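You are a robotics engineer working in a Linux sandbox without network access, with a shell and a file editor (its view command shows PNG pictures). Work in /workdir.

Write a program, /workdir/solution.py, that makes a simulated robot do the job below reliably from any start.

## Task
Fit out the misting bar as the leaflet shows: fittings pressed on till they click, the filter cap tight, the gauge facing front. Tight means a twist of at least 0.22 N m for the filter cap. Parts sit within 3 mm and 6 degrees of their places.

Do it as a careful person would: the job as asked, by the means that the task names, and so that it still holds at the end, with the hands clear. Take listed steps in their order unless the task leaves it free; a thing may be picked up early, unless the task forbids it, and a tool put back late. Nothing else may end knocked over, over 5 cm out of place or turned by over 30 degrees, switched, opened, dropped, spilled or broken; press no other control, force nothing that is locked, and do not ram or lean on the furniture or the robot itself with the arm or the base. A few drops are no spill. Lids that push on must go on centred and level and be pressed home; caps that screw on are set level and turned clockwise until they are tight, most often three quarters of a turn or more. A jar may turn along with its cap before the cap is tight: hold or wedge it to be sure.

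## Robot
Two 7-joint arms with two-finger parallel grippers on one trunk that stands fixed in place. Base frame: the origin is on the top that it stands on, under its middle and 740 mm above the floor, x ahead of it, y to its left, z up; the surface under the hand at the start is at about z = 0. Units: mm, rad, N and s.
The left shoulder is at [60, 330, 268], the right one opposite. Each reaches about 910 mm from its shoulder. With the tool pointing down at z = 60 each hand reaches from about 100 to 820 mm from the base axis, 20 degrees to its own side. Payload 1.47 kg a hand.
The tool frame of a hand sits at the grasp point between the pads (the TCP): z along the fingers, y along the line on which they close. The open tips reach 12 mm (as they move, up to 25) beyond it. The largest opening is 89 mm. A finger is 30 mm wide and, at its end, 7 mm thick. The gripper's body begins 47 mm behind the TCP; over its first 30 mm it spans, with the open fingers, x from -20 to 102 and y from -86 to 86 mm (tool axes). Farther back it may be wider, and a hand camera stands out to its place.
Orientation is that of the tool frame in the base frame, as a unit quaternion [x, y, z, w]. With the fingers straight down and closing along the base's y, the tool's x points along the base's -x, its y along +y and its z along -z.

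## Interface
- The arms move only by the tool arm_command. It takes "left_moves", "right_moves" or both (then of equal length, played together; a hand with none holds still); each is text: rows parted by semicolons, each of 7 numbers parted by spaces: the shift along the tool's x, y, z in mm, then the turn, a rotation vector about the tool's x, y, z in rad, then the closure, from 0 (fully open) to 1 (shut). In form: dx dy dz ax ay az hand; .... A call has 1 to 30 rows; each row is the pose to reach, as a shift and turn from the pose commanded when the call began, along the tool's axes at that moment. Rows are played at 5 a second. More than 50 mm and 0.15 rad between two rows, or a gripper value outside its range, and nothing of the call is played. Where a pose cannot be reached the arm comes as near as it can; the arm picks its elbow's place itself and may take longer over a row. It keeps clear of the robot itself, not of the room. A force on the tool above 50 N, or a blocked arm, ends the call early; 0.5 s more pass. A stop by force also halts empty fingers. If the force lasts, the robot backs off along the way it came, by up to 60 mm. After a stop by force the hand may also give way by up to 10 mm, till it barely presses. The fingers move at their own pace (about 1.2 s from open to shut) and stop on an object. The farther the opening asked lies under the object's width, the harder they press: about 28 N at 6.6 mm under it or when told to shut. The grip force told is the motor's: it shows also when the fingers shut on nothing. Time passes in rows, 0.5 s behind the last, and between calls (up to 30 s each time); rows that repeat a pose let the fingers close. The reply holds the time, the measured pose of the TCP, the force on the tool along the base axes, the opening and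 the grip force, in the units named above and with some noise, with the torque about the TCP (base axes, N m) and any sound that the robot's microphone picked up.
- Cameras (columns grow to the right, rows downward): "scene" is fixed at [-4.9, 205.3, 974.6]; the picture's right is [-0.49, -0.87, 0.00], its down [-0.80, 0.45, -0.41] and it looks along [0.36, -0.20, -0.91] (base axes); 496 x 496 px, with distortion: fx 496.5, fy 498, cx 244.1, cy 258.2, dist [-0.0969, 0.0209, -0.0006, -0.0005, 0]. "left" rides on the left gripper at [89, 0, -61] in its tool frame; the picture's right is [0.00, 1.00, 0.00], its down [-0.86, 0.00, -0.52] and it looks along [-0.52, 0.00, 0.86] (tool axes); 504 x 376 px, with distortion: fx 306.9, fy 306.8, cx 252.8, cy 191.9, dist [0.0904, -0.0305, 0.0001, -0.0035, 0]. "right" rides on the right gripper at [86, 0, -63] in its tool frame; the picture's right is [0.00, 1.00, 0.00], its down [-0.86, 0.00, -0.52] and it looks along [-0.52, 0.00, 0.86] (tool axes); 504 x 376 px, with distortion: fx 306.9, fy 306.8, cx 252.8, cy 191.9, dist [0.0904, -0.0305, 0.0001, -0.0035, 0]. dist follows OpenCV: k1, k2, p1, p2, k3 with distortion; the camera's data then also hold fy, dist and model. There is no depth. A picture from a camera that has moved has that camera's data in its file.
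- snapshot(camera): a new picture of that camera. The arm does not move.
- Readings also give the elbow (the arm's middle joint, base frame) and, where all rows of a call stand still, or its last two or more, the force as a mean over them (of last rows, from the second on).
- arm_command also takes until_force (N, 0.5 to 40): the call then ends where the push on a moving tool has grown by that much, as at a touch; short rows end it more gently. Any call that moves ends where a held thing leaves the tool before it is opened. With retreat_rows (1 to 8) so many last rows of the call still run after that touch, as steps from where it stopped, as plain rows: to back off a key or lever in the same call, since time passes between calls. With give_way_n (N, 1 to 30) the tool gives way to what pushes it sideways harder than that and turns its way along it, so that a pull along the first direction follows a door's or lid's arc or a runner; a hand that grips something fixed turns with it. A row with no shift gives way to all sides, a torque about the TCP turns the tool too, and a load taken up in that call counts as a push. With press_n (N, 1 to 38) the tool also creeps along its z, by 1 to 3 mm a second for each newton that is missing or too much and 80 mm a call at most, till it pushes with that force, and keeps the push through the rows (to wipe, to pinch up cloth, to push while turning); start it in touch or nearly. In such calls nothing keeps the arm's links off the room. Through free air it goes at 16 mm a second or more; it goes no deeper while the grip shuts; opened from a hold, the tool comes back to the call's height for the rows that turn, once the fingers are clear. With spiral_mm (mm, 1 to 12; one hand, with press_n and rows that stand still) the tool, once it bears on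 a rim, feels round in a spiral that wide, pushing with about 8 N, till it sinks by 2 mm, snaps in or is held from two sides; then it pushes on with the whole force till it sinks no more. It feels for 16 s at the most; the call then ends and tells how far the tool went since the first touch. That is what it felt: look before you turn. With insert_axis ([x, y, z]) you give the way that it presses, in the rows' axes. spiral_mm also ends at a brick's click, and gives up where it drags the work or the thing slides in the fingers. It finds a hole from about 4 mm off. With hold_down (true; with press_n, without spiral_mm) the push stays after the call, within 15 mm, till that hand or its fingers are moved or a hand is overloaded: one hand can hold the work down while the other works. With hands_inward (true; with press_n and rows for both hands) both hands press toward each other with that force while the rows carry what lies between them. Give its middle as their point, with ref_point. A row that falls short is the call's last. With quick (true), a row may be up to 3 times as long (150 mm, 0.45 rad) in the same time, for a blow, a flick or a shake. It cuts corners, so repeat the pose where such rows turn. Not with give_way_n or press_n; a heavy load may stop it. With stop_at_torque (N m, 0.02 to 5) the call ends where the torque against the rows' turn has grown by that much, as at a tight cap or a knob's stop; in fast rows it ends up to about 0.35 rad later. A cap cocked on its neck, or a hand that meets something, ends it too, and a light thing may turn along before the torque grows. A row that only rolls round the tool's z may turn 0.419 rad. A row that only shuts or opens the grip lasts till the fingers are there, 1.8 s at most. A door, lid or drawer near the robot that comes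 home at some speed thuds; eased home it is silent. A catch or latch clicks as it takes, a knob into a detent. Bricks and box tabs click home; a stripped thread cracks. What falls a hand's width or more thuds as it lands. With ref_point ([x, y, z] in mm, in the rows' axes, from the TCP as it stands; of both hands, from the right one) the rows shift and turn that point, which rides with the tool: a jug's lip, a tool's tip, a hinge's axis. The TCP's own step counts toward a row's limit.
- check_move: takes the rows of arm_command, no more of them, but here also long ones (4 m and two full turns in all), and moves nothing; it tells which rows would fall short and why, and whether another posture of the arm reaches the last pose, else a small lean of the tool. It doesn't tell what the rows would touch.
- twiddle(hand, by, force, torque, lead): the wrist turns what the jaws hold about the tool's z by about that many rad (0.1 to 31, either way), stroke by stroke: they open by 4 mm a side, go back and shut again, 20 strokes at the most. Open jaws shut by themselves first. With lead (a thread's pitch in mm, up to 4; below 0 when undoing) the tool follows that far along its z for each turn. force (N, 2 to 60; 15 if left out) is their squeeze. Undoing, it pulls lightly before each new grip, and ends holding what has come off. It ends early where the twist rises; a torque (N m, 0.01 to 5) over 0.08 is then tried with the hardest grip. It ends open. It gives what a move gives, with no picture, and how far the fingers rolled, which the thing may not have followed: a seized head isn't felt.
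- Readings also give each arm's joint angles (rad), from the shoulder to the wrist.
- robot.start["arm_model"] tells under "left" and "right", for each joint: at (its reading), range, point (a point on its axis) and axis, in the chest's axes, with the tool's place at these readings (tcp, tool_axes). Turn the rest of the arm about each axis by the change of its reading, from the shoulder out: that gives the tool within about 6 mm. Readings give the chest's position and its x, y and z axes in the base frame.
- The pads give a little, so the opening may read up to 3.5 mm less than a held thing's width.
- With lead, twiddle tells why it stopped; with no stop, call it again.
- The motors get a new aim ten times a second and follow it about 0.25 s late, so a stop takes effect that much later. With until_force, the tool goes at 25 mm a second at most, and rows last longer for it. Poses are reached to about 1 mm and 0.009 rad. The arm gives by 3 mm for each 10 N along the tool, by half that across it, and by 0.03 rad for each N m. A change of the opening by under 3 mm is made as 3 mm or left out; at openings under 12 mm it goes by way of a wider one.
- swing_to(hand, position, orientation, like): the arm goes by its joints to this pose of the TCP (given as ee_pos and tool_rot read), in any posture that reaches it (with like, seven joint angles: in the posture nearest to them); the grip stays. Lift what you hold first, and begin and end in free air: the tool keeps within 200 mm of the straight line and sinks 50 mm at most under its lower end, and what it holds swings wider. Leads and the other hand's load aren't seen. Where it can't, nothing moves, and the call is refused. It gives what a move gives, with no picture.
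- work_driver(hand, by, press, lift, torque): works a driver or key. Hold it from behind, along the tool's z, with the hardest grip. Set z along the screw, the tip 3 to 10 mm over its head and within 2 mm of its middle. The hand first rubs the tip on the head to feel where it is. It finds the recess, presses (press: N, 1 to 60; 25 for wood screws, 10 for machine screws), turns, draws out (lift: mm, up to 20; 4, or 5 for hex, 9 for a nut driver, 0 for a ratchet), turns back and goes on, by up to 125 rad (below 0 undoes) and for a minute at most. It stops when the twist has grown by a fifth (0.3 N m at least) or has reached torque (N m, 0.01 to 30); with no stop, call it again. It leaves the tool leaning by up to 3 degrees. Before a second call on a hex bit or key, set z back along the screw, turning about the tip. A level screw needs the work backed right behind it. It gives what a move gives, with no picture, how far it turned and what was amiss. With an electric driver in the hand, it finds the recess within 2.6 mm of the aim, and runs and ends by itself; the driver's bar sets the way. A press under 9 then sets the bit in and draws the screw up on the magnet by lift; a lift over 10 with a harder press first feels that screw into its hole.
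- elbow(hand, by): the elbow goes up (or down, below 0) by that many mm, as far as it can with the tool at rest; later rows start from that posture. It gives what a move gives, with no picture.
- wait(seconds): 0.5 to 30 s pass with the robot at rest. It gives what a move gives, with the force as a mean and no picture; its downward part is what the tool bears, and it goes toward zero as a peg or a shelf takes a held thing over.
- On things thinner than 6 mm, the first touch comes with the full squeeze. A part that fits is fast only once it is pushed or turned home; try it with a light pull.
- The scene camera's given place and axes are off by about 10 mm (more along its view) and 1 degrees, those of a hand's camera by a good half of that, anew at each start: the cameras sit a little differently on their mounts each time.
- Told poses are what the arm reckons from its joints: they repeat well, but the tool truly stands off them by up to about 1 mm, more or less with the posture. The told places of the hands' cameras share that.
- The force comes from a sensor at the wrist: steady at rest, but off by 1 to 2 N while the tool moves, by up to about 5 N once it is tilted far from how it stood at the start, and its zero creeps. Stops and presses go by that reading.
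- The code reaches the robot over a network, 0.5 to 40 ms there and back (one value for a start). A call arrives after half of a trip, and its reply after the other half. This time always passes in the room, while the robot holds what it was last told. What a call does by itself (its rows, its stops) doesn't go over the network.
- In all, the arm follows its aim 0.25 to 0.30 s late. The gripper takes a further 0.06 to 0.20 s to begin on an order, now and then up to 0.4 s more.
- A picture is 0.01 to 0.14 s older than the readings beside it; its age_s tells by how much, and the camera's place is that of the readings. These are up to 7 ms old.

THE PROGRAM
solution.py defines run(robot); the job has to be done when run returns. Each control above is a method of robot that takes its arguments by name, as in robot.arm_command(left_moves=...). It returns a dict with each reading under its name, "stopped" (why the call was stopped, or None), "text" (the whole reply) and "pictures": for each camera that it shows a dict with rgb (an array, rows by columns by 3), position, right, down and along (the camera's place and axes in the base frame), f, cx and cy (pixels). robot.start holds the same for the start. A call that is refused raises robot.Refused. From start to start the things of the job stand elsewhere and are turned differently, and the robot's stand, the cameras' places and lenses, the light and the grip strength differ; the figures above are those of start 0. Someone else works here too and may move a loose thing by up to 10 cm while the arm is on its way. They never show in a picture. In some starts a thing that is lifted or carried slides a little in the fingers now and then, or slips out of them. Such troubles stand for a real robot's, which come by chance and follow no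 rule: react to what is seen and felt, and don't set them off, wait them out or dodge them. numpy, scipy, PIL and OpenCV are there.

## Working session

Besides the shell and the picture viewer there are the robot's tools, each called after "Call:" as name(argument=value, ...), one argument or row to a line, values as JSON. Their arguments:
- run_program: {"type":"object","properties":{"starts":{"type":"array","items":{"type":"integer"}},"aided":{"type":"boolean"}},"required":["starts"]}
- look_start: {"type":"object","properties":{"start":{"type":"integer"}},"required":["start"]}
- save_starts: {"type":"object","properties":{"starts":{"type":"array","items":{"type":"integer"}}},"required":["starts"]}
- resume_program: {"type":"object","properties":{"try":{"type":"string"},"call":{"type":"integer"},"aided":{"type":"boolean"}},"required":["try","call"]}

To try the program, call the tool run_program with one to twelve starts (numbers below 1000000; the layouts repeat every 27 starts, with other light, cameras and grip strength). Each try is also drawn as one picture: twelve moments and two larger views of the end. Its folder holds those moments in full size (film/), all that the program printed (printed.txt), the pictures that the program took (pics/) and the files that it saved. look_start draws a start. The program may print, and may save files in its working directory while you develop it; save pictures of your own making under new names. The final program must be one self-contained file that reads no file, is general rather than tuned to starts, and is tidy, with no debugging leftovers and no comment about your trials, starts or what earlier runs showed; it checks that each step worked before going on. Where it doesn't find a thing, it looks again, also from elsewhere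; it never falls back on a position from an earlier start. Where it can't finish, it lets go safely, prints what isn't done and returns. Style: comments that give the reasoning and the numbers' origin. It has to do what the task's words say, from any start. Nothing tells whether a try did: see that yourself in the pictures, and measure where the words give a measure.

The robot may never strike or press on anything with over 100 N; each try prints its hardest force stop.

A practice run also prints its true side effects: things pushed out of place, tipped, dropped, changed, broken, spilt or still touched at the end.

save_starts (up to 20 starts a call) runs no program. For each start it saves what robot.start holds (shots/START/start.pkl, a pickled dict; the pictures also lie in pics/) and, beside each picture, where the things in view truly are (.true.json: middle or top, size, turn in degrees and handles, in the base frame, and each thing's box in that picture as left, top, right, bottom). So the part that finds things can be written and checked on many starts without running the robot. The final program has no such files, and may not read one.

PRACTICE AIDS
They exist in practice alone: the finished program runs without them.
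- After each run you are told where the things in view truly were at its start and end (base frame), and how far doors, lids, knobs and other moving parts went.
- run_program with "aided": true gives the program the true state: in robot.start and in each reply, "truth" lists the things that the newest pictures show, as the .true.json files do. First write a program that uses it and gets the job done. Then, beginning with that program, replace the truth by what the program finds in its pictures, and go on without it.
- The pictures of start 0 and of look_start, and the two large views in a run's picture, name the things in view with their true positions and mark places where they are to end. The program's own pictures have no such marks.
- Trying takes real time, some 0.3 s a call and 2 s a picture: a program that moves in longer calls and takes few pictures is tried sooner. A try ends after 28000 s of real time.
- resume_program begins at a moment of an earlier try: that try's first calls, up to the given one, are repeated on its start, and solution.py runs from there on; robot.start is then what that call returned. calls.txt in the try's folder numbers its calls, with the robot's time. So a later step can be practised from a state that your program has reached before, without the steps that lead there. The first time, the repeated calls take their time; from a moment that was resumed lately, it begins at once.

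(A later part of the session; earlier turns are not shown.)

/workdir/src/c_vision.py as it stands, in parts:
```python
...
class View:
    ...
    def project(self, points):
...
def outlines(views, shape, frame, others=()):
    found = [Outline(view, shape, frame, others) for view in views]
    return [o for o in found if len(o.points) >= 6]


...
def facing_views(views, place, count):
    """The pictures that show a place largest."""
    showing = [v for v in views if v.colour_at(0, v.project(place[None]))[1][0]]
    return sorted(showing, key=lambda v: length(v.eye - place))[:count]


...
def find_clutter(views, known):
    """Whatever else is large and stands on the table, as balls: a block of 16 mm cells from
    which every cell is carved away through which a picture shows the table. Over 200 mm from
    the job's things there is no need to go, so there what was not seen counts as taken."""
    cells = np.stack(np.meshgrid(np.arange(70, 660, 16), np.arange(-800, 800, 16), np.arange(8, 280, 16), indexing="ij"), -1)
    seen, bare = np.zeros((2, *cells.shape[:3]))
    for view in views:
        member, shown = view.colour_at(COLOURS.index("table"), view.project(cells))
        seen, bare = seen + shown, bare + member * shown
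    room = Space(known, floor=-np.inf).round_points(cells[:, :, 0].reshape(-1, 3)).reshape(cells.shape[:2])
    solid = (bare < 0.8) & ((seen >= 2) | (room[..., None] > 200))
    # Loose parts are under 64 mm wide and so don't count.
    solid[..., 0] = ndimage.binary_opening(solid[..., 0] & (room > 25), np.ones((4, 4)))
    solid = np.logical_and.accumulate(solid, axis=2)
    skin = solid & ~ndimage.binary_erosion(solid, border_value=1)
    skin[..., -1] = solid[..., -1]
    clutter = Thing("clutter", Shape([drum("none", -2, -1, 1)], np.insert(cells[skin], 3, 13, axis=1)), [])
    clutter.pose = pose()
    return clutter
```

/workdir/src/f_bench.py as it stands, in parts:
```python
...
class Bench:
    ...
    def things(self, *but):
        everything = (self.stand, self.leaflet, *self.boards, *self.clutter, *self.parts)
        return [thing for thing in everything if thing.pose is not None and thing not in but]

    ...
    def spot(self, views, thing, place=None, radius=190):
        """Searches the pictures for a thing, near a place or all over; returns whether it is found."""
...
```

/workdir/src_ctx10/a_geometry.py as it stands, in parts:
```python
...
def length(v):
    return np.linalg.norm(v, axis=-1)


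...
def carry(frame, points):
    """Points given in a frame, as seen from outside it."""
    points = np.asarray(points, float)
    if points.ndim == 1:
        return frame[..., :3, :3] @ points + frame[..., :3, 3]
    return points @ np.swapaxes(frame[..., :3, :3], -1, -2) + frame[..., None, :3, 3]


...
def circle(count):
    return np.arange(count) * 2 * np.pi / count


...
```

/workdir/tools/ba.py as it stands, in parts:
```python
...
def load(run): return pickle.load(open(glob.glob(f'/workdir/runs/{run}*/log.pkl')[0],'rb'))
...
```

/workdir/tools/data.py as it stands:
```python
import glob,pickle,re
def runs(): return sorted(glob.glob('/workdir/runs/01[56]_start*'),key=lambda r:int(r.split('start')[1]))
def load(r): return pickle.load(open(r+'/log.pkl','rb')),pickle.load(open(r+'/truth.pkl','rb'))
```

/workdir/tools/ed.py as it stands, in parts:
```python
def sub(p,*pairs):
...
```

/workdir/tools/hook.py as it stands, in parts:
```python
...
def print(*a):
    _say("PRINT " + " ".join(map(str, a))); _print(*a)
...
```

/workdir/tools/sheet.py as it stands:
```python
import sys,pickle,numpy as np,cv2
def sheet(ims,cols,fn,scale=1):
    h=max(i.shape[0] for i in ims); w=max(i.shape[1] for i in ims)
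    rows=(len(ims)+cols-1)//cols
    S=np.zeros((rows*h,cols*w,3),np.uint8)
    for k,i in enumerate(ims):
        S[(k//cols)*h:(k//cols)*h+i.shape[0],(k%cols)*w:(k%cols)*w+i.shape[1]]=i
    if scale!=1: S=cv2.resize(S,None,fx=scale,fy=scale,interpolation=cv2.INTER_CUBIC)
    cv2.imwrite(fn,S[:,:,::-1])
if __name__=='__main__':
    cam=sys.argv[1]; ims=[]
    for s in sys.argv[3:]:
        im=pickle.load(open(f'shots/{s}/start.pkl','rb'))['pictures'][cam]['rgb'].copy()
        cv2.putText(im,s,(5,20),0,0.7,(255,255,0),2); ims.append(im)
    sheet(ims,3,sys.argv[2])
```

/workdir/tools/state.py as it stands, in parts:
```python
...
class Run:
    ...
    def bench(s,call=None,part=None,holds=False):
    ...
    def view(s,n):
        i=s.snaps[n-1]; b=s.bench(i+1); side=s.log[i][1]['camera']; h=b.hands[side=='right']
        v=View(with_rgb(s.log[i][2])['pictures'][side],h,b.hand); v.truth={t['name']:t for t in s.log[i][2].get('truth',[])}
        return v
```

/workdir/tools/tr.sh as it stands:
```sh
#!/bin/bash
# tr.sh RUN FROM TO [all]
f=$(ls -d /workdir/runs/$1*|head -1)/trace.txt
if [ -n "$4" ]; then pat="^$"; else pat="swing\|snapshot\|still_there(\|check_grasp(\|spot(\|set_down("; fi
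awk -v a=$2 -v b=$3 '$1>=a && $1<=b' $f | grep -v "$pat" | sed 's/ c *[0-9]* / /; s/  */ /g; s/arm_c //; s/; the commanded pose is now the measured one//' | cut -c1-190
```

```bash
cd /workdir && grep -n "gauge" data/034/034_start41/trace.txt | head -8 | cut -c1-150; tools/tr.sh 034_start41 909 935 all | grep -v "swing" | head -30; grep -n "gauge" data/034/034_start53/trace.txt | head -14 | cut -c1-150; awk '$1>=815 && $1<=841' data/034/034_start41/trace.txt | grep snapshot | cut -c1-80
```

```text
80:  56 t  83.6 c   29   spot(., gauge)
1384: 814 t1622.6 c  296 fit_out(gauge)
1385: 814 t1622.6 c  296   mount(gauge)
1386: 814 t1622.6 c  297     lay_out(gauge, inf, True)
1387: 814 t1622.6 c  323   mount XX Setback: the gauge can't be got hold of
1388: 814 t1622.6 c  323   PRINT gauge: the gauge can't be got hold of
1389: 814 t1622.6 c  323   recover(gauge, .)
1393: 815 t1650.1 c  323     find(gauge)
 910 t1926.8 . snapshot #195 right
 910 t1926.8 spot((.,.,.), gauge, [317.8 -485.5 10.0], 60.00)
 910 t1926.8 spot -> False
 912 t1930.5 . snapshot #196 right
 914 t1932.8 . snapshot #197 right
 917 t1936.5 . snapshot #198 right
 917 t1936.5 spot((.,.,.), gauge, [317.8 -485.5 10.0], 230.00)
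 917 t1936.5 spot -> True err[1.5 0.0 -0.7] tilt 0.0/0 at[386 -325 46]
 919 t1941.1 . snapshot #199 right
 921 t1942.7 . snapshot #200 right
 923 t1946.5 . snapshot #201 right
 923 t1946.5 spot((.,.,.,.,.,.), gauge, [386.5 -325.0 46.3], 60.00)
 923 t1946.5 spot -> True err[-0.0 -0.3 -1.1] tilt 0.0/0 at[385 -325 46]
 923 t1946.5 find -> None err[-0.0 -0.3 -1.1] tilt 0.0/0 at[385 -325 46]
 923 t1946.5 mount(gauge)
 923 t1946.5 take(gauge, <r c1.1 phi15 lean15u w20 o33 h0.9 q[-0.1 -0.3 0.0 2.7 0.3 0.9 -2.0]>)
 925 t1954.9 . r n1 p[385.4 -332.0 262.4] f[2.7 -1.1 0.9] tz0.10 g32.9
 926 t1954.9 . snapshot #202 right
 926 t1954.9 still_there(., gauge, 0.30)
 926 t1954.9 still_there -> True err[0.1 -0.4 -1.1] tilt 0.0/0 at[385 -325 46]
 927 t1961.7 . r n7 {'until_force': 6.0} p[385.2 -331.9 107.1] f[3.0 -1.3 1.5] tz0.12 g32.9
 928 t1961.7 . snapshot #203 right
 928 t1961.7 still_there(., gauge, 0.30)
 928 t1961.7 still_there -> True err[0.2 -1.3 -1.1] tilt 0.0/0 at[385 -326 46]
 929 t1963.0 . r n1 {'until_force': 6.0} p[385.7 -332.4 92.1] f[3.0 -1.2 1.5] tz0.12 g32.9
 930 t1965.7 . r n11 {'until_force': 4} p[386.4 -333.2 62.5] f[2.8 -1.1 1.2] tz0.11 g32.9
 931 t1967.1 . r n1 p[386.3 -333.1 62.4] f[2.4 -0.8 1.3] tz0.12 g19.9
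 932 t1968.4 . r n4 p[386.3 -333.9 92.1] f[2.6 -0.8 0.5] tz0.10 g19.9
 933 t1970.0 . r n5 p[386.1 -334.0 262.2] f[3.0 -0.8 0.4] tz0.12 g19.9
 933 t1970.0 insert(gauge)
80:  56 t  82.0 c   28   spot(., gauge)
1144: 684 t1367.1 c  161 fit_out(gauge)
1145: 684 t1367.1 c  161   mount(gauge)
1146: 684 t1367.1 c  162     lay_out(gauge, inf, True)
1147: 684 t1367.1 c  201   mount XX Setback: the gauge can't be got hold of
1148: 684 t1367.1 c  201   PRINT gauge: the gauge can't be got hold of
1149: 684 t1367.1 c  201   recover(gauge, .)
1153: 685 t1397.8 c  201     find(gauge)
1165: 696 t1415.4 c  202       spot((.,.,.), gauge, [298.9 -584.1 36.0], 60.00)
1176: 703 t1424.6 c  205       spot((.,.,.), gauge, [298.9 -584.1 36.0], 230.00)
1187: 712 t1441.1 c  207       spot((.,.,.,.,.,.), gauge, [266.3 -609.1 27.0], 60.00)
1196: 719 t1452.9 c  211       spot((.,.,.), gauge, [300.0 150.0 0.0], 230.00)
1204: 725 t1462.6 c  213       spot((.,.,.), gauge, [300.0 -150.0 0.0], 230.00)
1212: 731 t1471.2 c  215       spot((.,.,.,.,.,.), gauge, [385.8 -321.6 46.1], 60.00)
 817 t1652.8 c  323       . snapshot #154 right
 819 t1657.7 c  323       . snapshot #155 right
 821 t1659.5 c  323       . snapshot #156 right
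 825 t1689.2 c  350       . snapshot #157 right
 827 t1690.9 c  350       . snapshot #158 right
 829 t1693.8 c  351       . snapshot #159 right
 831 t1697.5 c  353       . snapshot #160 right
 833 t1699.5 c  353       . snapshot #161 right
 835 t1701.8 c  353       . snapshot #162 right
 837 t1705.2 c  355       . snapshot #163 right
 839 t1710.2 c  355       . snapshot #164 right
 841 t1712.5 c  355       . snapshot #165 right
```

```bash
cd /workdir && cat > /tmp/g.py <<'E'
exec(open('/workdir/tools/state.py').read())
ims=[]
for run,ns in (('034_start41',[154,163]),('034_start53',[]),):
    R=Run(run)
    if not ns: ns=[next(k+1 for k,i in enumerate(R.snaps) if i>=c) for c in (690,706)]
    for n in ns:
        v=R.view(n); b=R.b; im=v.rgb[...,::-1].copy()
        g=R.P['gauge']; f=R.states['gauge']['poses']['gauge']
        for o in outlines([v],g.shape,f):
            for p in v.project(carry(f,o.points)): cv2.circle(im,tuple(np.int32(p)),1,(255,0,255),-1)
        for p in v.project(b.clutter[0].shape.balls[:,:3]): cv2.circle(im,tuple(np.int32(p)),1,(0,0,255),-1)
        ims.append(im[::-1,::-1])
    b=R.bench(part='gauge'); print(run,'clutter',len(b.clutter[0].shape.balls),R.P['gauge'].middle)
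cv2.imwrite('/workdir/view/a.png',np.vstack([np.hstack(ims[:2]),np.hstack(ims[2:])]))
E
python3 /tmp/g.py
```

```text
Traceback (most recent call last):
  File "/tmp/g.py", line 7, in <module>
    v=R.view(n); b=R.b; im=v.rgb[...,::-1].copy()
  File "<string>", line 44, in view
  File "<string>", line 480, in __init__
KeyError: 'rgb'
```

View /workdir/view/a.png

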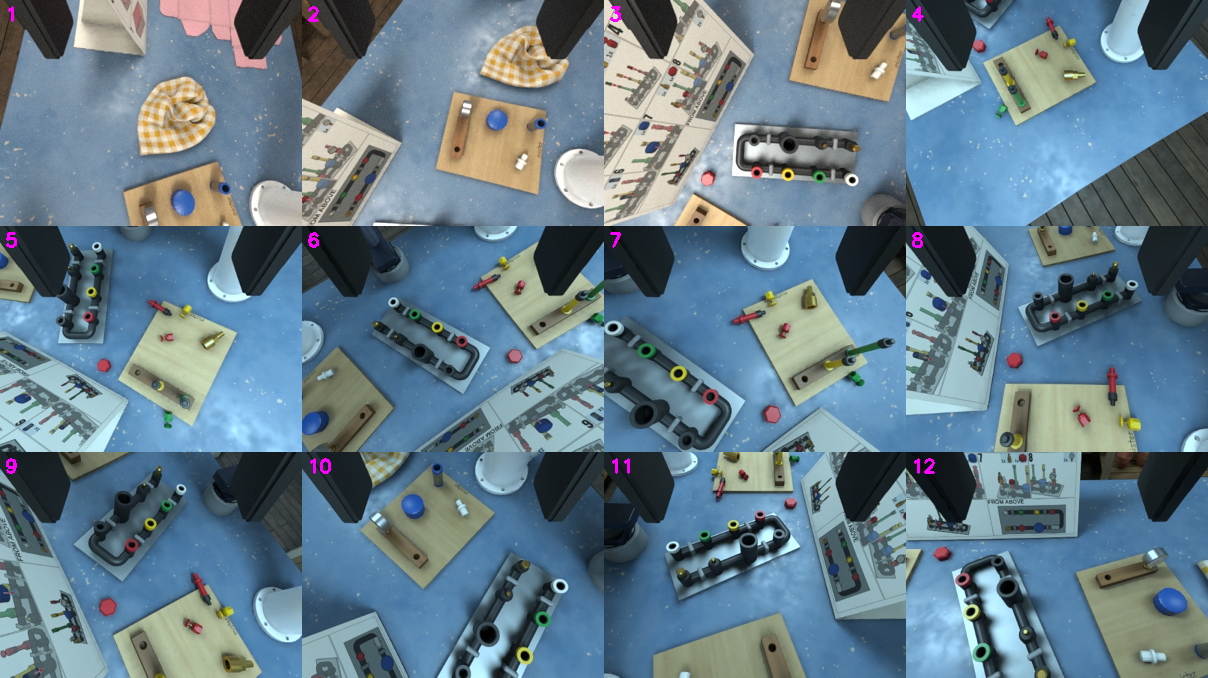

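```bash
cd /workdir && ls data/034/034_start41/pics/*.png | wc -l; ls data/034/034_start53/pics/*.png | wc -l; cat > /tmp/g.py <<'E'
exec(open('/workdir/tools/state.py').read())
ims=[]
for run in ('034_start41','034_start53'):
    R=Run(run); b=R.bench(part='green riser'); g=R.P['gauge']; f=R.states['gauge']['poses']['gauge']; f0=R.states['green riser']['poses']['gauge']
    print(run,'clutter',len(b.clutter[0].shape.balls),carry(f,g.shape.middle),carry(f0,g.shape.middle))
    n0=sum(i<R.states['green riser']['call'] for i in R.snaps)
    vs=[R.view(n) for n in range(1,n0+1)]; b=R.bench(part='green riser')
    for v in facing_views(vs,carry(f0,g.shape.middle),3):
        im=v.rgb[...,::-1].copy()
        for o in outlines([v],g.shape,f0):
            for p in v.project(carry(f0,o.points)): cv2.circle(im,tuple(np.int32(p)),1,(255,0,255),-1)
        for p in v.project(b.clutter[0].shape.balls[b.clutter[0].shape.balls[:,2]<30,:3]): cv2.circle(im,tuple(np.int32(p)),1,(0,0,255),-1)
        ims.append(im[::-1,::-1])
    ims+=[0*ims[0]]*(-len(ims)%3)
cv2.imwrite('/workdir/view/a.png',np.vstack([np.hstack(ims[:3]),np.hstack(ims[3:])]))
E
python3 /tmp/g.py
```

```text
216
153
034_start41 clutter 1945 [ 317.14 -486.73   10.27] [ 317.14 -486.73   10.27]Traceback (most recent call last):
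  File "/tmp/g.py", line 7, in <module>
    vs=[R.view(n) for n in range(1,n0+1)]; b=R.bench(part='green riser')
        ~~~~~~^^^
  File "<string>", line 44, in view
  File "<string>", line 480, in __init__
KeyError: 'rgb'
```

View /workdir/view/a.png

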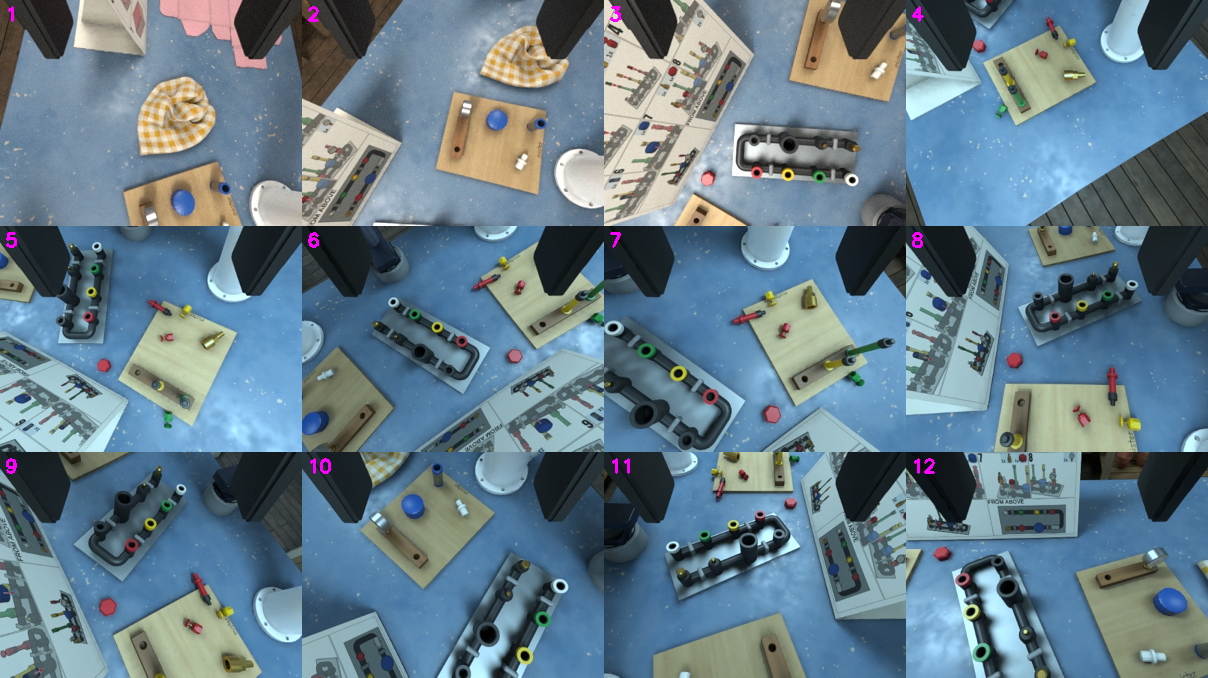

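```bash
cd /workdir && cat tools/replay.py | head -40; cat tools/dev.py; ls data/034/034_start41/pics | sed -n 5,12p; ls data/034/034_start41
```

```text
"""exec this; replay(run, upto) re-runs the present sources on a recorded try and returns the Fitter at that call."""
exec(open('/workdir/tools/dev.py').read())
import re as _re
class Stop(BaseException): pass
def load_run(run):
    run=glob.glob(f'/workdir/runs/{run}*')[0] if not run.startswith('/') else run
    start,log=pickle.load(open(run+'/log.pkl','rb'))
    fs=iter(sorted((f for f in glob.glob(run+'/pics/*.png') if not os.path.basename(f).startswith('000_')),key=lambda f:int(os.path.basename(f).split('_')[0])))
    for c,p in start['pictures'].items(): p['rgb']=cv2.imread(f'{run}/pics/000_{c}.png')[:,:,::-1]
    for name,k,r in log:
        if name=='snapshot': r['file']=next(fs)
    return start,log
def with_rgb(r):
    if 'file' in r:
        r={**r,'pictures':{c:{**p,'rgb':cv2.imread(r['file'])[:,:,::-1]} for c,p in r['pictures'].items()}}
    return r
class ReplayRobot:
    class Refused(Exception): pass
    def __init__(s,run,upto=None): s.start,s.log=load_run(run); s.n=0; s.upto=len(s.log) if upto is None else upto
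    def __getattr__(s,name):
        def call(**k):
            if s.n>=s.upto: raise Stop('end')
            nm,kk,r=s.log[s.n]
            if nm!=name: raise Stop(f'diverged at {s.n}: {name} vs {nm}')
            s.n+=1
            if isinstance(r,str): raise s.Refused(r)
            return with_rgb(r)
        return call
def replay(run,upto=None):
    rb=ReplayRobot(run,upto); b=Fitter(rb)
    try: b.work(list(SEATS))
    except (Stop,Setback) as e: print('replay:',repr(e),rb.n); b.tb=e.__traceback__
    return b
def local_of(b,fn):
    tb=b.tb; out=None
    while tb:
        if tb.tb_frame.f_code.co_name==fn: out=tb.tb_frame.f_locals
        tb=tb.tb_next
    return out
def all_views(run,hands=None):
import sys,pickle,time,glob
sys.path.insert(0,'/workdir/tools')
from data import *
from sheet import sheet
import os
exec(''.join(open(f).read() for f in sorted(glob.glob('/workdir/src/[a-z]_*.py'))))
np.set_printoptions(precision=2,suppress=True,linewidth=190)
class FakeHand:
    def __init__(s,side): s.side=side; s.correction=pose(); s.calibrated=False; s.casts=[]; s.part=None
    def at(s,r): s.pose=pose(r[s.side+'_ee_pos'],Rotation.from_quat(r[s.side+'_tool_rot']).as_matrix()); s.gap=r[s.side+'_finger_gap']; return s
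def views_of(run,corr=False):
    L,T=load(run); H={s:FakeHand(s) for s in('left','right')}; V=[]
    if corr:
        C=pickle.load(open(run+'/corr.pkl','rb'))
        for s in H: H[s].correction=C[s]; H[s].calibrated=True
    for tag,h,r,last in L:
        v=View(r['pictures'][h],H[h].at(last),H[h]); v.tag=tag; V.append(v)
    return V,T,H
def flat(t,extra=0): return pose((t['centre'][0],t['centre'][1],0))@turn(UP,t['yaw']*DEG+extra)
def overlay(v,items,zoom=3,size=None,centre=None,others=()):
    im=cv2.resize(v.rgb,None,fx=zoom,fy=zoom,interpolation=cv2.INTER_CUBIC)
    for shape,frame in items:
        o=Outline(v,shape,frame,others)
        for p in v.project(carry(frame,o.points)): cv2.circle(im,tuple(np.int32(np.round((p+.5)*zoom-.5))),0 if zoom<2.1 else 1,(255,0,255),-1)
    if size:
        c=(v.project(centre)+.5)*zoom; im=cv2.getRectSubPix(im,(size,size),(float(c[0]),float(c[1])))
    return np.ascontiguousarray(im[::-1,::-1])
NAMES={'cap':'filter cap','tap':'tap grip','coupling':'hose coupling','gauge':'pressure gauge','screen':'filter screen','stopper':'end stopper','stand':'misting bar stand','leaflet':'leaflet'}
for c in('red','green','yellow'): NAMES[c+' riser']=c+' riser pipe'; NAMES[c+' nozzle']=c+' mist nozzle'
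def err(th,T):
    if th.pose is None: return 'none'
    t=T[NAMES[th.name]] if th.name!='board' else min((T['ware board L'],T['ware board R']),key=lambda t:abs(t['centre'][1]-th.pose[1,3]))
    if th.flat:
        P=flat(t,0 if th.name=='stand' else np.pi/2)
        if th.name=='leaflet': P=P@pose((-96.5,0,0))
        s=step_of(inverse(P)@th.pose); return s[[0,1,5]]*[1,1,57.3]
    return np.r_[th.middle-t['centre'],angle(th.pose[:3,2],UP)/DEG-t['tilt']]
def furniture(T):
    stand,boards,leaflet,parts=make_things()
    stand.pose=flat(T['misting bar stand'])
    for b,s in zip(boards,'LR'): b.pose=flat(T['ware board '+s],np.pi/2)
    if T['leaflet']['centre'][1]<-400: T['leaflet']=dict(T['leaflet'],centre=[565,214,133],yaw=-88)
    leaflet.pose=flat(T['leaflet'],np.pi/2)@pose((-96.5,0,0))
    return stand,boards,leaflet,parts
000_scene.json
000_scene.png
006_right.json
006_right.png
008_right.json
008_right.png
010_right.json
010_right.png
calls.txt
film
film.png
log.pkl
pics
printed.txt
solution.py
states.pkl
trace.txt
```

```bash
cd /workdir && sed -n 1,12p tools/state.py | cut -c1-220; python3 - <<'E'
exec(open('/workdir/tools/state.py').read())
R=Run('034_start41'); print(R.dir,len(R.snaps),sum('file' in R.log[i][2] for i in R.snaps))
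E
ls data/*/034_start41 -d; ls data/states | head -5
```

```text
"""exec this. R=Run(dir): R.bench(call) = Fitter in the state of the last snapshot at/before call; R.view(n) = snapshot number n."""
exec(open('/workdir/tools/replay.py').read())
class Run:
    def __init__(s,run):
        run=run if run.startswith('/') else (glob.glob(f'/workdir/data/*/{run}')+glob.glob(f'/workdir/runs/{run}'))[0]
        s.dir=run; s.start,s.log=pickle.load(open(run+'/log.pkl','rb')); s.states=pickle.load(open(run+'/states.pkl','rb')) if os.path.exists(run+'/states.pkl') else {}
        fs=sorted((f for f in glob.glob(run+'/pics/*.png') if not os.path.basename(f).startswith('000_')),key=lambda f:int(os.path.basename(f).split('_')[0]))
        s.snaps=[i for i,l in enumerate(s.log) if l[0]=='snapshot']
        for i,f in zip(s.snaps,fs): s.log[i][2]['file']=f
        class RB:
            class Refused(Exception): pass
            start=s.start
/workdir/data/states/034_start41 213 0
data/034/034_start41
data/states/034_start41
031_start0
031_start12
031_start13
031_start3
032_start1
```

```bash
cd /workdir && sed -i "s|(glob.glob(f'/workdir/data/\*/{run}')+glob.glob(f'/workdir/runs/{run}'))\[0\]|max(glob.glob(f'/workdir/data/*/{run}')+glob.glob(f'/workdir/runs/{run}'),key=lambda d:len(glob.glob(d+'/pics/*')))|" tools/state.py && rm view/a.png && python3 /tmp/g.py
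```

```text
034_start41 clutter 1945 [ 317.14 -486.73   10.27] [ 317.14 -486.73   10.27]
034_start53 clutter 1877 [ 298.89 -584.12   35.97] [ 298.89 -584.12   35.97]
```

View /workdir/view/a.png

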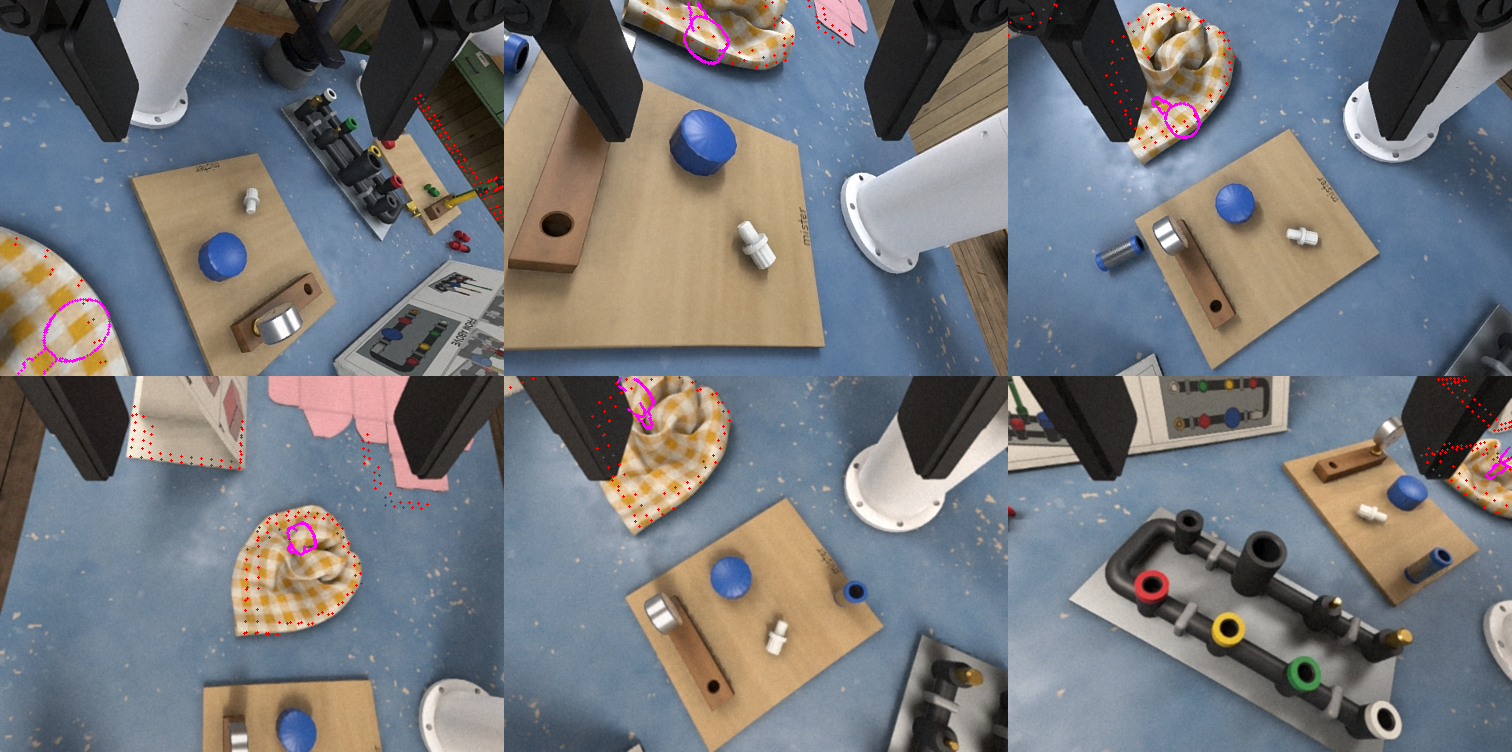

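```bash
cd /workdir && python3 - <<'E'
exec(open('tools/ed.py').read())
sub('c_vision.py',
('''    skin = solid & ~ndimage.binary_erosion(solid, border_value=1)
    skin[..., -1] = solid[..., -1]
''','''    skin = solid & ~ndimage.binary_erosion(solid, border_value=1)
    skin[..., [0, -1]] = solid[..., [0, -1]]  # the bottom keeps a search off a cloth's pattern
'''))
E
cat > /tmp/g.py <<'E'
exec(open('/workdir/tools/state.py').read())
for run in ('034_start41','034_start53','034_start38','033_start26','032_start5'):
    R=Run(run)
    n0=sum(i<R.states['green riser']['call'] for i in R.snaps)
    vs=[R.view(n) for n in range(1,n0+1)]; T={}
    for v in vs: T.update(v.truth)
    b=R.bench(part='green riser')
    for p in b.parts: p.pose=None
    b.clutter=[]; b.clutter=[find_clutter(vs,b.things())]; t=time.time()
    out=[]
    for p in b.parts:
        b.spot(vs,p); out.append(f"{p.name[:3]}{length(p.middle-T[NAMES[p.name]]['centre']):.1f}" if p.pose is not None else p.name+' none')
    print(run,len(b.clutter[0].shape.balls),' '.join(out),round(time.time()-t))
E
python3 /tmp/g.py; tools/tr.sh 034_start41 105 135 all | cut -c1-170
```

```text
034_start41 2592 gre1.2 yel0.9 red1.6 cap1.2 tap0.5 cou1.3 gau1.5 scr1.2 gre1.4 yel2.0 red0.4 sto1.3 26
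034_start53 2327 gre0.9 yel0.5 red1.3 cap1.1 tap0.6 cou0.4 gau1.9 scr0.9 gre1.2 yel0.9 red1.0 sto1.3 26
034_start38 1707 gre0.9 yel0.7 red0.6 cap1.6 tap1.8 cou0.5 gau1.7 scr1.7 gre1.2 yel0.4 red0.8 sto1.1 24
033_start26 2058 gre1.1 yel0.4 red1.6 cap1.2 tap1.1 cou0.3 gau1.5 scr2.0 gre1.4 yel1.0 red0.6 sto1.5 24
032_start5 2144 gre1.3 yel1.5 red2.6 cap1.2 tap1.5 cou1.8 gau2.0 scr1.7 gre0.9 yel2.8 red2.9 sto1.5 24
 105 t 197.0 . l n11 {'until_force': 4} p[387.9 360.6 85.6] f[-0.2 -0.5 0.2] tz0.04 g33.2
 106 t 198.4 . l n1 p[387.9 360.6 85.6] f[-0.3 -0.6 0.1] tz0.04 g12.9
 107 t 200.5 . l n4 p[387.5 360.1 115.1] f[-0.1 -0.8 0.0] tz0.03 g12.9
 108 t 202.1 . l n5 p[387.2 359.6 284.8] f[-0.1 -0.6 -0.5] tz0.03 g12.9
 108 t 202.1 insert(green riser)
 108 t 202.1 bring_over(., 72.30, stand)
 109 t 204.6 . swing l n1 p[177.9 48.4 284.6] f[0.0 -0.4 -0.2] tz-0.03 g12.9 q[0.8 -0.4 0.0 2.3 0.5 1.5 -2.1]
 110 t 204.6 . snapshot #42 left
 110 t 204.6 still_there(., stand, 1.00)
 110 t 204.6 still_there -> True err[-0.7 1.5] yaw0.2 at[223 25 37]
 111 t 210.8 . l n6 {'until_force': 6.0} p[176.6 49.9 146.9] f[-0.1 -0.3 0.0] tz-0.02 g12.9
 112 t 210.8 . snapshot #43 left
 112 t 210.8 still_there(., stand, 1.00)
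 112 t 210.8 still_there -> True err[-0.8 1.1] yaw0.4 at[223 25 37]
 112 t 210.8 bring_over -> (@[165.4 46.6 39.2],33.60,.)
 112 t 210.8 sight_load(.)
 113 t 215.0 . swing r n1 p[256.6 -520.1 294.1] f[1.7 -1.1 -0.5] tz0.15 g88.9 q[-1.0 -0.4 -0.1 2.3 0.3 1.7 0.3]
 114 t 217.6 . swing r n1 p[221.4 -79.7 254.7] f[0.7 -1.6 0.4] tz-0.02 g88.9 q[0.5 -0.7 0.0 2.7 0.7 1.3 2.0]
 115 t 217.6 . snapshot #44 right
 115 t 217.6 locate_load: views 2 score 0.57 foot[0.7 -0.4 -0.4] tilt 0.4 each[0.08 0.58] doubt 0.45
 116 t 221.4 . swing r n1 p[113.9 -52.9 616.3] f[2.1 -1.9 -0.7] tz0.31 g88.9 q[1.5 -1.0 0.0 2.0 -0.2 1.2 2.9]
 117 t 227.1 . swing r n1 p[-57.4 -206.2 518.0] f[1.3 -0.3 -0.4] tz0.09 g88.9 q[2.9 -0.6 0.1 1.8 -0.5 2.3 -1.5]
 118 t 228.8 . swing r n1 p[-32.9 -97.5 245.5] f[2.1 -0.9 -0.7] tz0.22 g88.9 q[2.6 -0.6 0.1 2.6 -0.7 1.6 -1.4]
 119 t 228.8 . snapshot #45 right
 119 t 228.8 locate_load: views 3 score 0.66 foot[0.5 0.4 -0.0] tilt 0.4 each[0.07 0.58 0.59] doubt 0.20
 120 t 234.5 . swing r n1 p[-88.5 -172.0 554.6] f[0.0 -0.9 0.2] tz-0.04 g88.9 q[1.6 -0.5 0.2 1.5 -2.8 -1.7 1.4]
 121 t 234.5 !! swing_to refused: it found no way there; nothing moved
 121 t 234.5 sight_load XX Setback: the right arm finds no way to its rest
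 121 t 234.5 insert XX Setback: the right arm finds no way to its rest
 121 t 234.5 mount XX Setback: the right arm finds no way to its rest
 121 t 234.5 PRINT green riser: the right arm finds no way to its rest
 121 t 234.5 recover(green riser, .)
 121 t 234.5 free_hand()
 122 t 235.6 . l n1 p[176.2 50.4 157.0] f[0.0 -0.6 -0.2] tz-0.04 g12.9
 123 t 236.9 . l n4 p[176.4 51.2 284.5] f[-0.2 -0.5 -0.2] tz-0.03 g12.9
 123 t 236.9 lay_down(.)
 123 t 236.9 bring_over(., 36.63)
 124 t 239.9 . swing r n1 p[172.2 52.2 709.6] f[2.3 -2.3 -0.6] tz0.42 g88.9 q[0.4 -0.5 0.2 1.6 -2.0 -0.8 1.3]
 125 t 241.8 . swing r n1 p[478.3 -432.3 839.0] f[1.1 0.2 -0.4] tz-0.09 g88.9 q[-0.6 -0.5 0.1 1.7 -1.4 0.0 1.4]
 126 t 244.5 . swing r n1 p[-24.9 -782.1 660.9] f[-2.4 0.5 1.8] tz0.31 g88.9 q[-1.6 -0.5 0.0 1.8 -0.7 0.9 1.4]
 127 t 247.2 . swing r n1 p[-223.1 -462.5 422.2] f[0.3 -0.1 0.5] tz0.00 g88.9 q[-2.6 -0.5 -0.1 1.9 -0.0 1.7 1.4]
 128 t 248.4 . swing r n1 p[-185.6 -444.6 343.6] f[1.6 -0.2 -1.1] tz0.08 g88.9 q[-2.6 -0.1 -0.1 1.9 -0.0 2.1 1.4]
 129 t 250.5 . swing l n1 p[387.5 361.4 284.8] f[0.0 -0.7 0.0] tz0.02 g12.9 q[-0.4 -0.4 -0.0 2.3 0.5 1.4 -2.0]
 130 t 250.5 . snapshot #46 left
 130 t 250.5 still_there(., yellow riser, 0.00)
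 130 t 250.5 still_there -> True err[-0.7 -0.5 -0.1] tilt 0.0/0 at[389 290 61]
 130 t 250.5 still_there(., red riser, 0.00)
 130 t 250.5 still_there -> True err[-1.0 1.2 -0.5] tilt 92.5/92 at[482 266 9]
 130 t 250.5 still_there(., green nozzle, 0.00)
 130 t 250.5 still_there -> True err[-0.0 1.7 -0.5] tilt 91.1/90 at[348 284 18]
 130 t 250.5 still_there(., red nozzle, 0.00)
 130 t 250.5 still_there -> True err[0.0 -0.2 0.1] tilt 91.1/90 at[469 307 9]
 131 t 258.1 . l n7 {'until_force': 6.0} p[388.1 360.3 111.3] f[-0.1 -0.7 0.0] tz0.03 g12.9
 132 t 258.1 . snapshot #47 left
 132 t 258.1 still_there(., yellow riser, 0.00)
 132 t 258.1 still_there -> True err[-0.7 -0.5 -0.1] tilt 0.0/0 at[389 290 61]
 132 t 258.1 still_there(., red riser, 0.00)
 132 t 258.1 still_there -> True err[-1.0 1.2 -0.5] tilt 92.5/92 at[482 266 9]
 132 t 258.1 still_there(., green nozzle, 0.00)
 132 t 258.1 still_there -> True err[-0.0 1.7 -0.5] tilt 91.1/90 at[348 284 18]
 132 t 258.1 still_there(., red nozzle, 0.00)
 132 t 258.1 still_there -> True err[0.0 -0.2 0.1] tilt 91.1/90 at[469 307 9]
 132 t 258.1 bring_over -> (@[389.3 349.3 10.6],33.60,.)
 132 t 258.1 set_down(@[387.9 360.6 85.6], .)
 133 t 261.7 . l n14 {'until_force': 4} p[387.9 360.3 85.6] f[0.1 -0.8 0.4] tz0.01 g12.9
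 133 t 261.7 set_down -> -0.00
 133 t 261.7 let_go(33.60)
 134 t 262.9 . l n1 p[387.8 360.3 85.5] f[0.2 -0.9 -0.1] tz0.01 g33.6
 135 t 264.0 . l n3 p[387.6 360.3 105.2] f[0.0 -0.7 -0.2] tz0.02 g33.6
```

```bash
cd /workdir && cat > tools/likes.py <<'E'
import pickle,glob,numpy as np,sys
np.set_printoptions(precision=1,suppress=True,linewidth=200)
n=0;ref=0
for d in sorted(glob.glob('/workdir/data/states/03[2-9]*')+[x for a in sys.argv[1:] for x in glob.glob(f'/workdir/runs/{a}*')]):
    st,log=pickle.load(open(d+'/log.pkl','rb')); last=st
    for i,(name,k,r) in enumerate(log):
        if name=='swing_to':
            n+=1
            if isinstance(r,str): ref+=1; continue
            h=k['hand']; q=np.array(r[h+'_joint angles']); e=q-k['like']
            if np.abs(e).max()>0.5 and not r['stopped']: print(d[-12:],i+1,h[0],'from',np.array(last[h+'_joint angles']),'like',np.array(k['like']),'got',q,'g%.0f'%r[h+'_finger_gap'])
        if name in('swing_to','arm_command') and not isinstance(r,str): last=r
print(n,ref)
E
python3 tools/likes.py | tail -40
```

```text
s/032_start7 774 r from [ 0.2  0.  -0.1  2.  -0.2  1.4 -0.9] like [-0.8 -0.   0.   1.9 -0.1  1.7 -0.9] got [-0.3 -0.  -0.6  1.9 -0.1  1.7 -0.9] g55
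/033_start10 619 r from [ 2.  -1.   0.3  2.3  0.1  1.9 -1.8] like [ 2.2 -1.4 -0.1  2.   0.2  2.  -1.5] got [ 1.2 -1.2 -0.3  1.9  0.5  2.3 -2.3] g0
/033_start14 281 l from [-1.4 -0.1  0.   2.1  0.3  1.6 -1.8] like [-0.   0.   0.   2.4  0.5  1.2 -2.4] got [-0.6  0.   0.6  2.4  0.5  1.2 -2.4] g0
/033_start14 564 l from [ 0.3  0.   0.   2.2 -0.7  1.1  0.4] like [-0.7 -0.   0.   2.1 -0.4  1.5  0.4] got [-0.2 -0.  -0.5  2.1 -0.4  1.5  0.4] g0
/033_start14 664 l from [ 1.3  0.1  0.1  2.3 -0.9  0.8  0.4] like [ 0.6  0.   0.5  2.  -0.2  1.1  0.3] got [ 1.1  0.  -0.   2.  -0.2  1.1  0.3] g0
/033_start14 1910 r from [ 2.6  0.4 -0.1  1.7 -0.4  1.9  0.1] like [ 2.7 -1.1  0.3  1.9  0.4  1.4  0.1] got [-0.1 -0.9 -0.2  1.7 -1.8  2.9  1.4] g0
/033_start15 606 r from [ 0.1 -0.   0.1  2.   0.   1.4 -1.5] like [ 1.2  0.   0.   2.  -0.   1.1 -1.4] got [ 0.6  0.   0.6  2.  -0.   1.1 -1.4] g0
/033_start15 664 r from [ 0.6  0.   0.7  2.  -0.   1.1 -1.3] like [ 1.2 -0.   0.   1.9 -0.   1.2  2.6] got [ 0.6  0.   0.6  1.9 -0.   1.2  2.6] g57
/033_start17 195 l from [-1.3 -0.1 -0.1  2.1  0.4  1.7  1.7] like [ 0.1 -0.   0.   2.3  0.8  1.4  1.8] got [-0.5 -0.   0.6  2.3  0.8  1.4  1.8] g0
/033_start17 566 l from [ 2.5 -0.3  0.1  2.5 -0.7  1.5 -0.3] like [ 2.9 -1.4 -0.   2.3 -0.3  1.8 -0. ] got [ 1.8 -0.9 -0.   2.  -3.  -1.6  2.3] g0
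/033_start18 456 r from [ 0.1  0.1 -0.   1.9  0.   1.4  2.2] like [-0.8  0.   0.   1.9 -0.   1.6  2.2] got [-0.3  0.  -0.5  1.9  0.   1.6  2.2] g0
/033_start18 511 r from [ 0.6 -0.2 -0.1  1.4  0.   2.1 -0.3] like [ 2.5 -1.2 -0.3  2.  -0.2  2.1 -1.2] got [ 1.  -0.9 -0.1  1.9  0.3  2.2 -2.4] g0
/033_start19 397 r from [0.3 0.1 0.1 2.  0.9 1.3 0.1] like [-1.2 -0.   0.   1.9  0.4  1.7  0.1] got [-0.5 -0.  -0.7  1.9  0.4  1.7  0.1] g89
/033_start19 632 r from [-0.7  0.1 -0.   1.8  0.1  1.6  0.6] like [-1.7 -0.   0.   1.8  0.   1.8  0.6] got [-1.2 -0.  -0.6  1.8  0.   1.8  0.7] g0
/033_start21 838 r from [ 0.5  0.3  0.   1.1  0.1  2.  -0.3] like [ 2.3 -1.3 -0.3  2.2  0.1  1.9 -2.1] got [ 1.7 -1.1 -0.2  2.2  0.3  2.  -2.5] g0
/033_start22 259 r from [-0.8  0.1  0.   1.9  0.3  1.5 -1.4] like [-1.8 -0.   0.   1.9  0.1  1.8 -1.4] got [-1.2 -0.  -0.5  1.9  0.1  1.8 -1.4] g0
/033_start26 245 l from [-0.1 -0.7  0.1  1.7 -0.1  2.1 -1. ] like [ 2.1 -1.   0.1  1.8 -0.3  2.2 -2.1] got [-1.5 -1.  -0.1  1.5  0.2  2.8  0.9] g0
/033_start26 695 r from [ 2.1 -0.7  0.1  2.8 -0.5  1.5 -0.5] like [ 2.4 -1.2  0.4  2.1  0.1  1.5 -0.6] got [-0.9 -0.9 -0.3  1.9 -1.2  2.8  0.9] g0
/033_start26 820 r from [-1.2 -0.1 -0.1  2.   0.4  1.8  0.8] like [0.1 0.  0.  2.2 0.8 1.4 1.8] got [-0.5 -0.   0.5  2.2  0.8  1.4  1.8] g0
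s/033_start8 209 l from [ 1.7 -0.1  0.   2.2 -0.3  1.4 -0.6] like [ 1.4 -0.8  0.4  1.9 -0.4  1.5 -0.7] got [ 2.7 -0.7 -0.1  1.8 -1.   2.1 -0.2] g0
s/033_start8 640 r from [ 0.6  0.  -0.4  1.9  0.   1.7 -1.5] like [-0.8 -0.   0.   1.9  0.   1.8 -1.5] got [ 0.  -0.  -0.8  1.9 -0.   1.8 -1.5] g0
s/033_start9 105 r from [ 2.2 -0.8  0.1  2.7 -0.5  1.7 -0.8] like [ 2.  -1.1 -0.1  1.6  0.1  1.7 -0.8] got [ 1.1 -0.9 -0.2  1.6  0.8  2.1 -1.4] g89
s/033_start9 164 l from [ 0.5  0.   0.4  2.   0.5  1.2 -2. ] like [ 1.2 -0.   0.   1.8  0.   1.4  0.6] got [ 0.6 -0.   0.5  1.8  0.   1.4  0.6] g0
s/033_start9 701 r from [-0.5  0.1 -0.   2.   0.4  1.8 -0.3] like [-1.6 -0.  -0.   1.9  0.2  2.  -0.3] got [-1.  -0.  -0.6  1.9  0.2  2.  -0.2] g0
/034_start23 97 r from [ 2.4 -0.9  0.   2.6 -0.6  1.6 -1.7] like [ 2.8 -1.2  0.4  1.9 -0.   1.3 -1.7] got [ 2.   0.7  3.   1.8 -1.4  2.4 -0.7] g89
/034_start23 98 r from [ 2.   0.7  3.   1.8 -1.4  2.4 -0.7] like [ 1.4 -1.   0.4  1.8  0.1  1.4 -1.7] got [ 2.  -0.8  0.3  1.8 -0.4  1.5 -1.3] g89
/034_start23 704 l from [ 0.8  0.2 -0.2  1.5 -0.1  1.9  0.1] like [ 2.2 -1.  -0.   1.6 -0.   1.6 -2.5] got [-1.6 -0.7  0.3  1.4 -2.   2.9 -1.7] g0
/034_start38 411 r from [ 0.2 -0.2 -0.   1.4 -0.1  1.8 -0.6] like [ 1.3 -0.9  0.5  1.7 -0.2  1.7 -2.1] got [ 0.2  0.5  3.   1.5 -1.   2.4 -1.3] g0
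/034_start41 116 r from [ 0.5 -0.7  0.   2.7  0.7  1.3  2. ] like [ 0.4 -1.1  0.2  2.   0.7  1.5  2.2] got [ 1.5 -1.   0.   2.  -0.2  1.2  2.9] g89
/034_start41 120 r from [ 2.6 -0.6  0.1  2.6 -0.7  1.6 -1.4] like [ 2.4 -1.   0.   2.  -0.1  1.6 -1.3] got [ 1.6 -0.5  0.2  1.5 -2.8 -1.7  1.4] g89
/034_start41 291 l from [ 0.8 -0.8  0.1  1.7 -0.1  1.9 -1.5] like [ 2.1 -1.1  0.3  1.6 -0.1  1.8 -1.3] got [ 0.3 -1.  -0.4  1.4  1.2  2.6 -2.4] g0
/034_start41 296 l from [ 2.4 -1.   0.   2.6 -0.6  1.8 -1.9] like [ 2.5 -1.3  0.2  1.3 -0.2  1.8 -2. ] got [ 1.7 -1.2 -0.5  1.3  0.6  2.  -2.6] g0
/034_start46 676 l from [ 0.3  0.1  0.2  2.2 -0.2  1.2 -0.5] like [-1.2 -0.   0.1  2.  -0.1  1.6 -0.5] got [-0.5 -0.  -0.6  2.  -0.1  1.6 -0.5] g0
/034_start48 83 r from [ 0.4  0.1  0.   2.2 -0.3  1.4  1.1] like [-1.1 -0.   0.   2.  -0.2  1.7  1.1] got [-0.4 -0.  -0.7  2.  -0.2  1.7  1.1] g89
/034_start48 145 r from [-0.7 -0.4 -0.4  1.7  0.6  1.9  1.8] like [ 2.4 -1.1 -0.2  2.1 -0.6  1.8  0.1] got [ 0.6 -0.6  0.3  1.7 -2.8 -1.6  2.2] g89
/034_start53 103 r from [-0.2 -0.8  0.8  1.8 -0.2  1.7  1.8] like [ 2.8 -1.4  0.2  2.1 -0.3  1.8 -0.8] got [ 0.2 -1.1 -0.3  1.9  0.8  2.6 -2.7] g89
/034_start53 292 l from [-0.4 -0.7  0.   1.9 -0.   1.6 -1.1] like [ 1.6 -1.3 -0.1  2.2 -0.2  1.5 -1.6] got [ 0.7 -0.7 -0.   1.8 -2.8 -1.5  0.9] g0
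/034_start53 405 r from [ 2.5 -0.7  0.   2.9 -0.7  1.4 -2. ] like [ 2.6 -1.3 -0.2  1.8 -0.1  1.6 -2. ] got [ 1.3 -0.9 -0.4  1.7  0.9  2.  -2.8] g0
/034_start53 662 r from [ 1.8 -0.8 -0.   2.6 -0.4  1.4 -1.2] like [ 2.1 -1.2  0.   2.  -0.2  1.8 -1.3] got [-0.3 -1.1 -0.1  1.9  0.8  2.5 -3. ] g0
7552 128
```

```bash
cd /workdir && cat > /tmp/l.py <<'E'
import pickle,glob,numpy as np,sys
np.set_printoptions(precision=1,suppress=True,linewidth=200)
rows=[]
for d in sorted(glob.glob('/workdir/data/states/03[2-9]*')):
    st,log=pickle.load(open(d+'/log.pkl','rb')); last=st
    for i,(name,k,r) in enumerate(log):
        if name=='swing_to':
            h=k['hand']; L=np.array(k['like'])
            if isinstance(r,str): kind=2
            else:
                e=np.array(r[h+'_joint angles'])-L; e[0]+=e[2]*np.cos(L[1]); e[2]=0 if abs(L[1])<.15 else e[2]
                kind=int(np.abs(e).max()>0.3 and not r['stopped'])
            rows.append((*L,kind,k['position'][2]))
A=np.array(rows); pickle.dump(A,open('/tmp/likes.pkl','wb'))
e1=[-3.2,-2,-1,0,0.6,1.2,1.8,2.4,3.2]; e2=[-2,-1.2,-1.05,-.9,-.75,-.6,-.3,0,2]
print('j1 edges',e1)
for a,b in zip(e2,e2[1:]):
    s=(A[:,1]>=a)&(A[:,1]<b); print(f'j2 {a:5.2f}',*[f"{(m:=s&(A[:,0]>=c)&(A[:,0]<d)).sum():4d}/{(A[m,7]==1).sum():<2d}/{(A[m,7]==2).sum():<2d}" for c,d in zip(e1,e1[1:])])
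E
python3 /tmp/l.py
```

```text
j1 edges [-3.2, -2, -1, 0, 0.6, 1.2, 1.8, 2.4, 3.2]
j2 -2.00    0/0 /0    10/0 /5     4/0 /0     3/0 /0     1/0 /0     6/3 /0     9/5 /1     9/6 /1 
j2 -1.20    0/0 /0    21/0 /5    17/0 /0     7/1 /0     4/0 /0    10/2 /0    20/4 /1    15/4 /0 
j2 -1.05    4/0 /0     4/0 /0    30/1 /0    19/0 /0     8/0 /0    29/3 /1    52/3 /2    16/3 /1 
j2 -0.90   13/0 /1    19/0 /10   75/0 /0    24/0 /0    30/0 /1    36/2 /1    54/0 /0    32/0 /1 
j2 -0.75   25/0 /0    36/0 /0    95/0 /0    60/0 /1    51/0 /0    65/0 /1    16/0 /0    16/0 /0 
j2 -0.60   72/0 /0   259/0 /0   539/0 /0   382/0 /2   401/0 /1   346/0 /2    12/0 /0    14/0 /0 
j2 -0.30  810/0 /2   413/0 /0   532/0 /1   485/0 /47  410/0 /24  140/0 /1     5/0 /0     4/0 /0 
j2  0.00    5/0 /0    85/0 /0   307/0 /0   428/0 /1   737/0 /6   200/0 /8    10/0 /0    11/0 /0 
```

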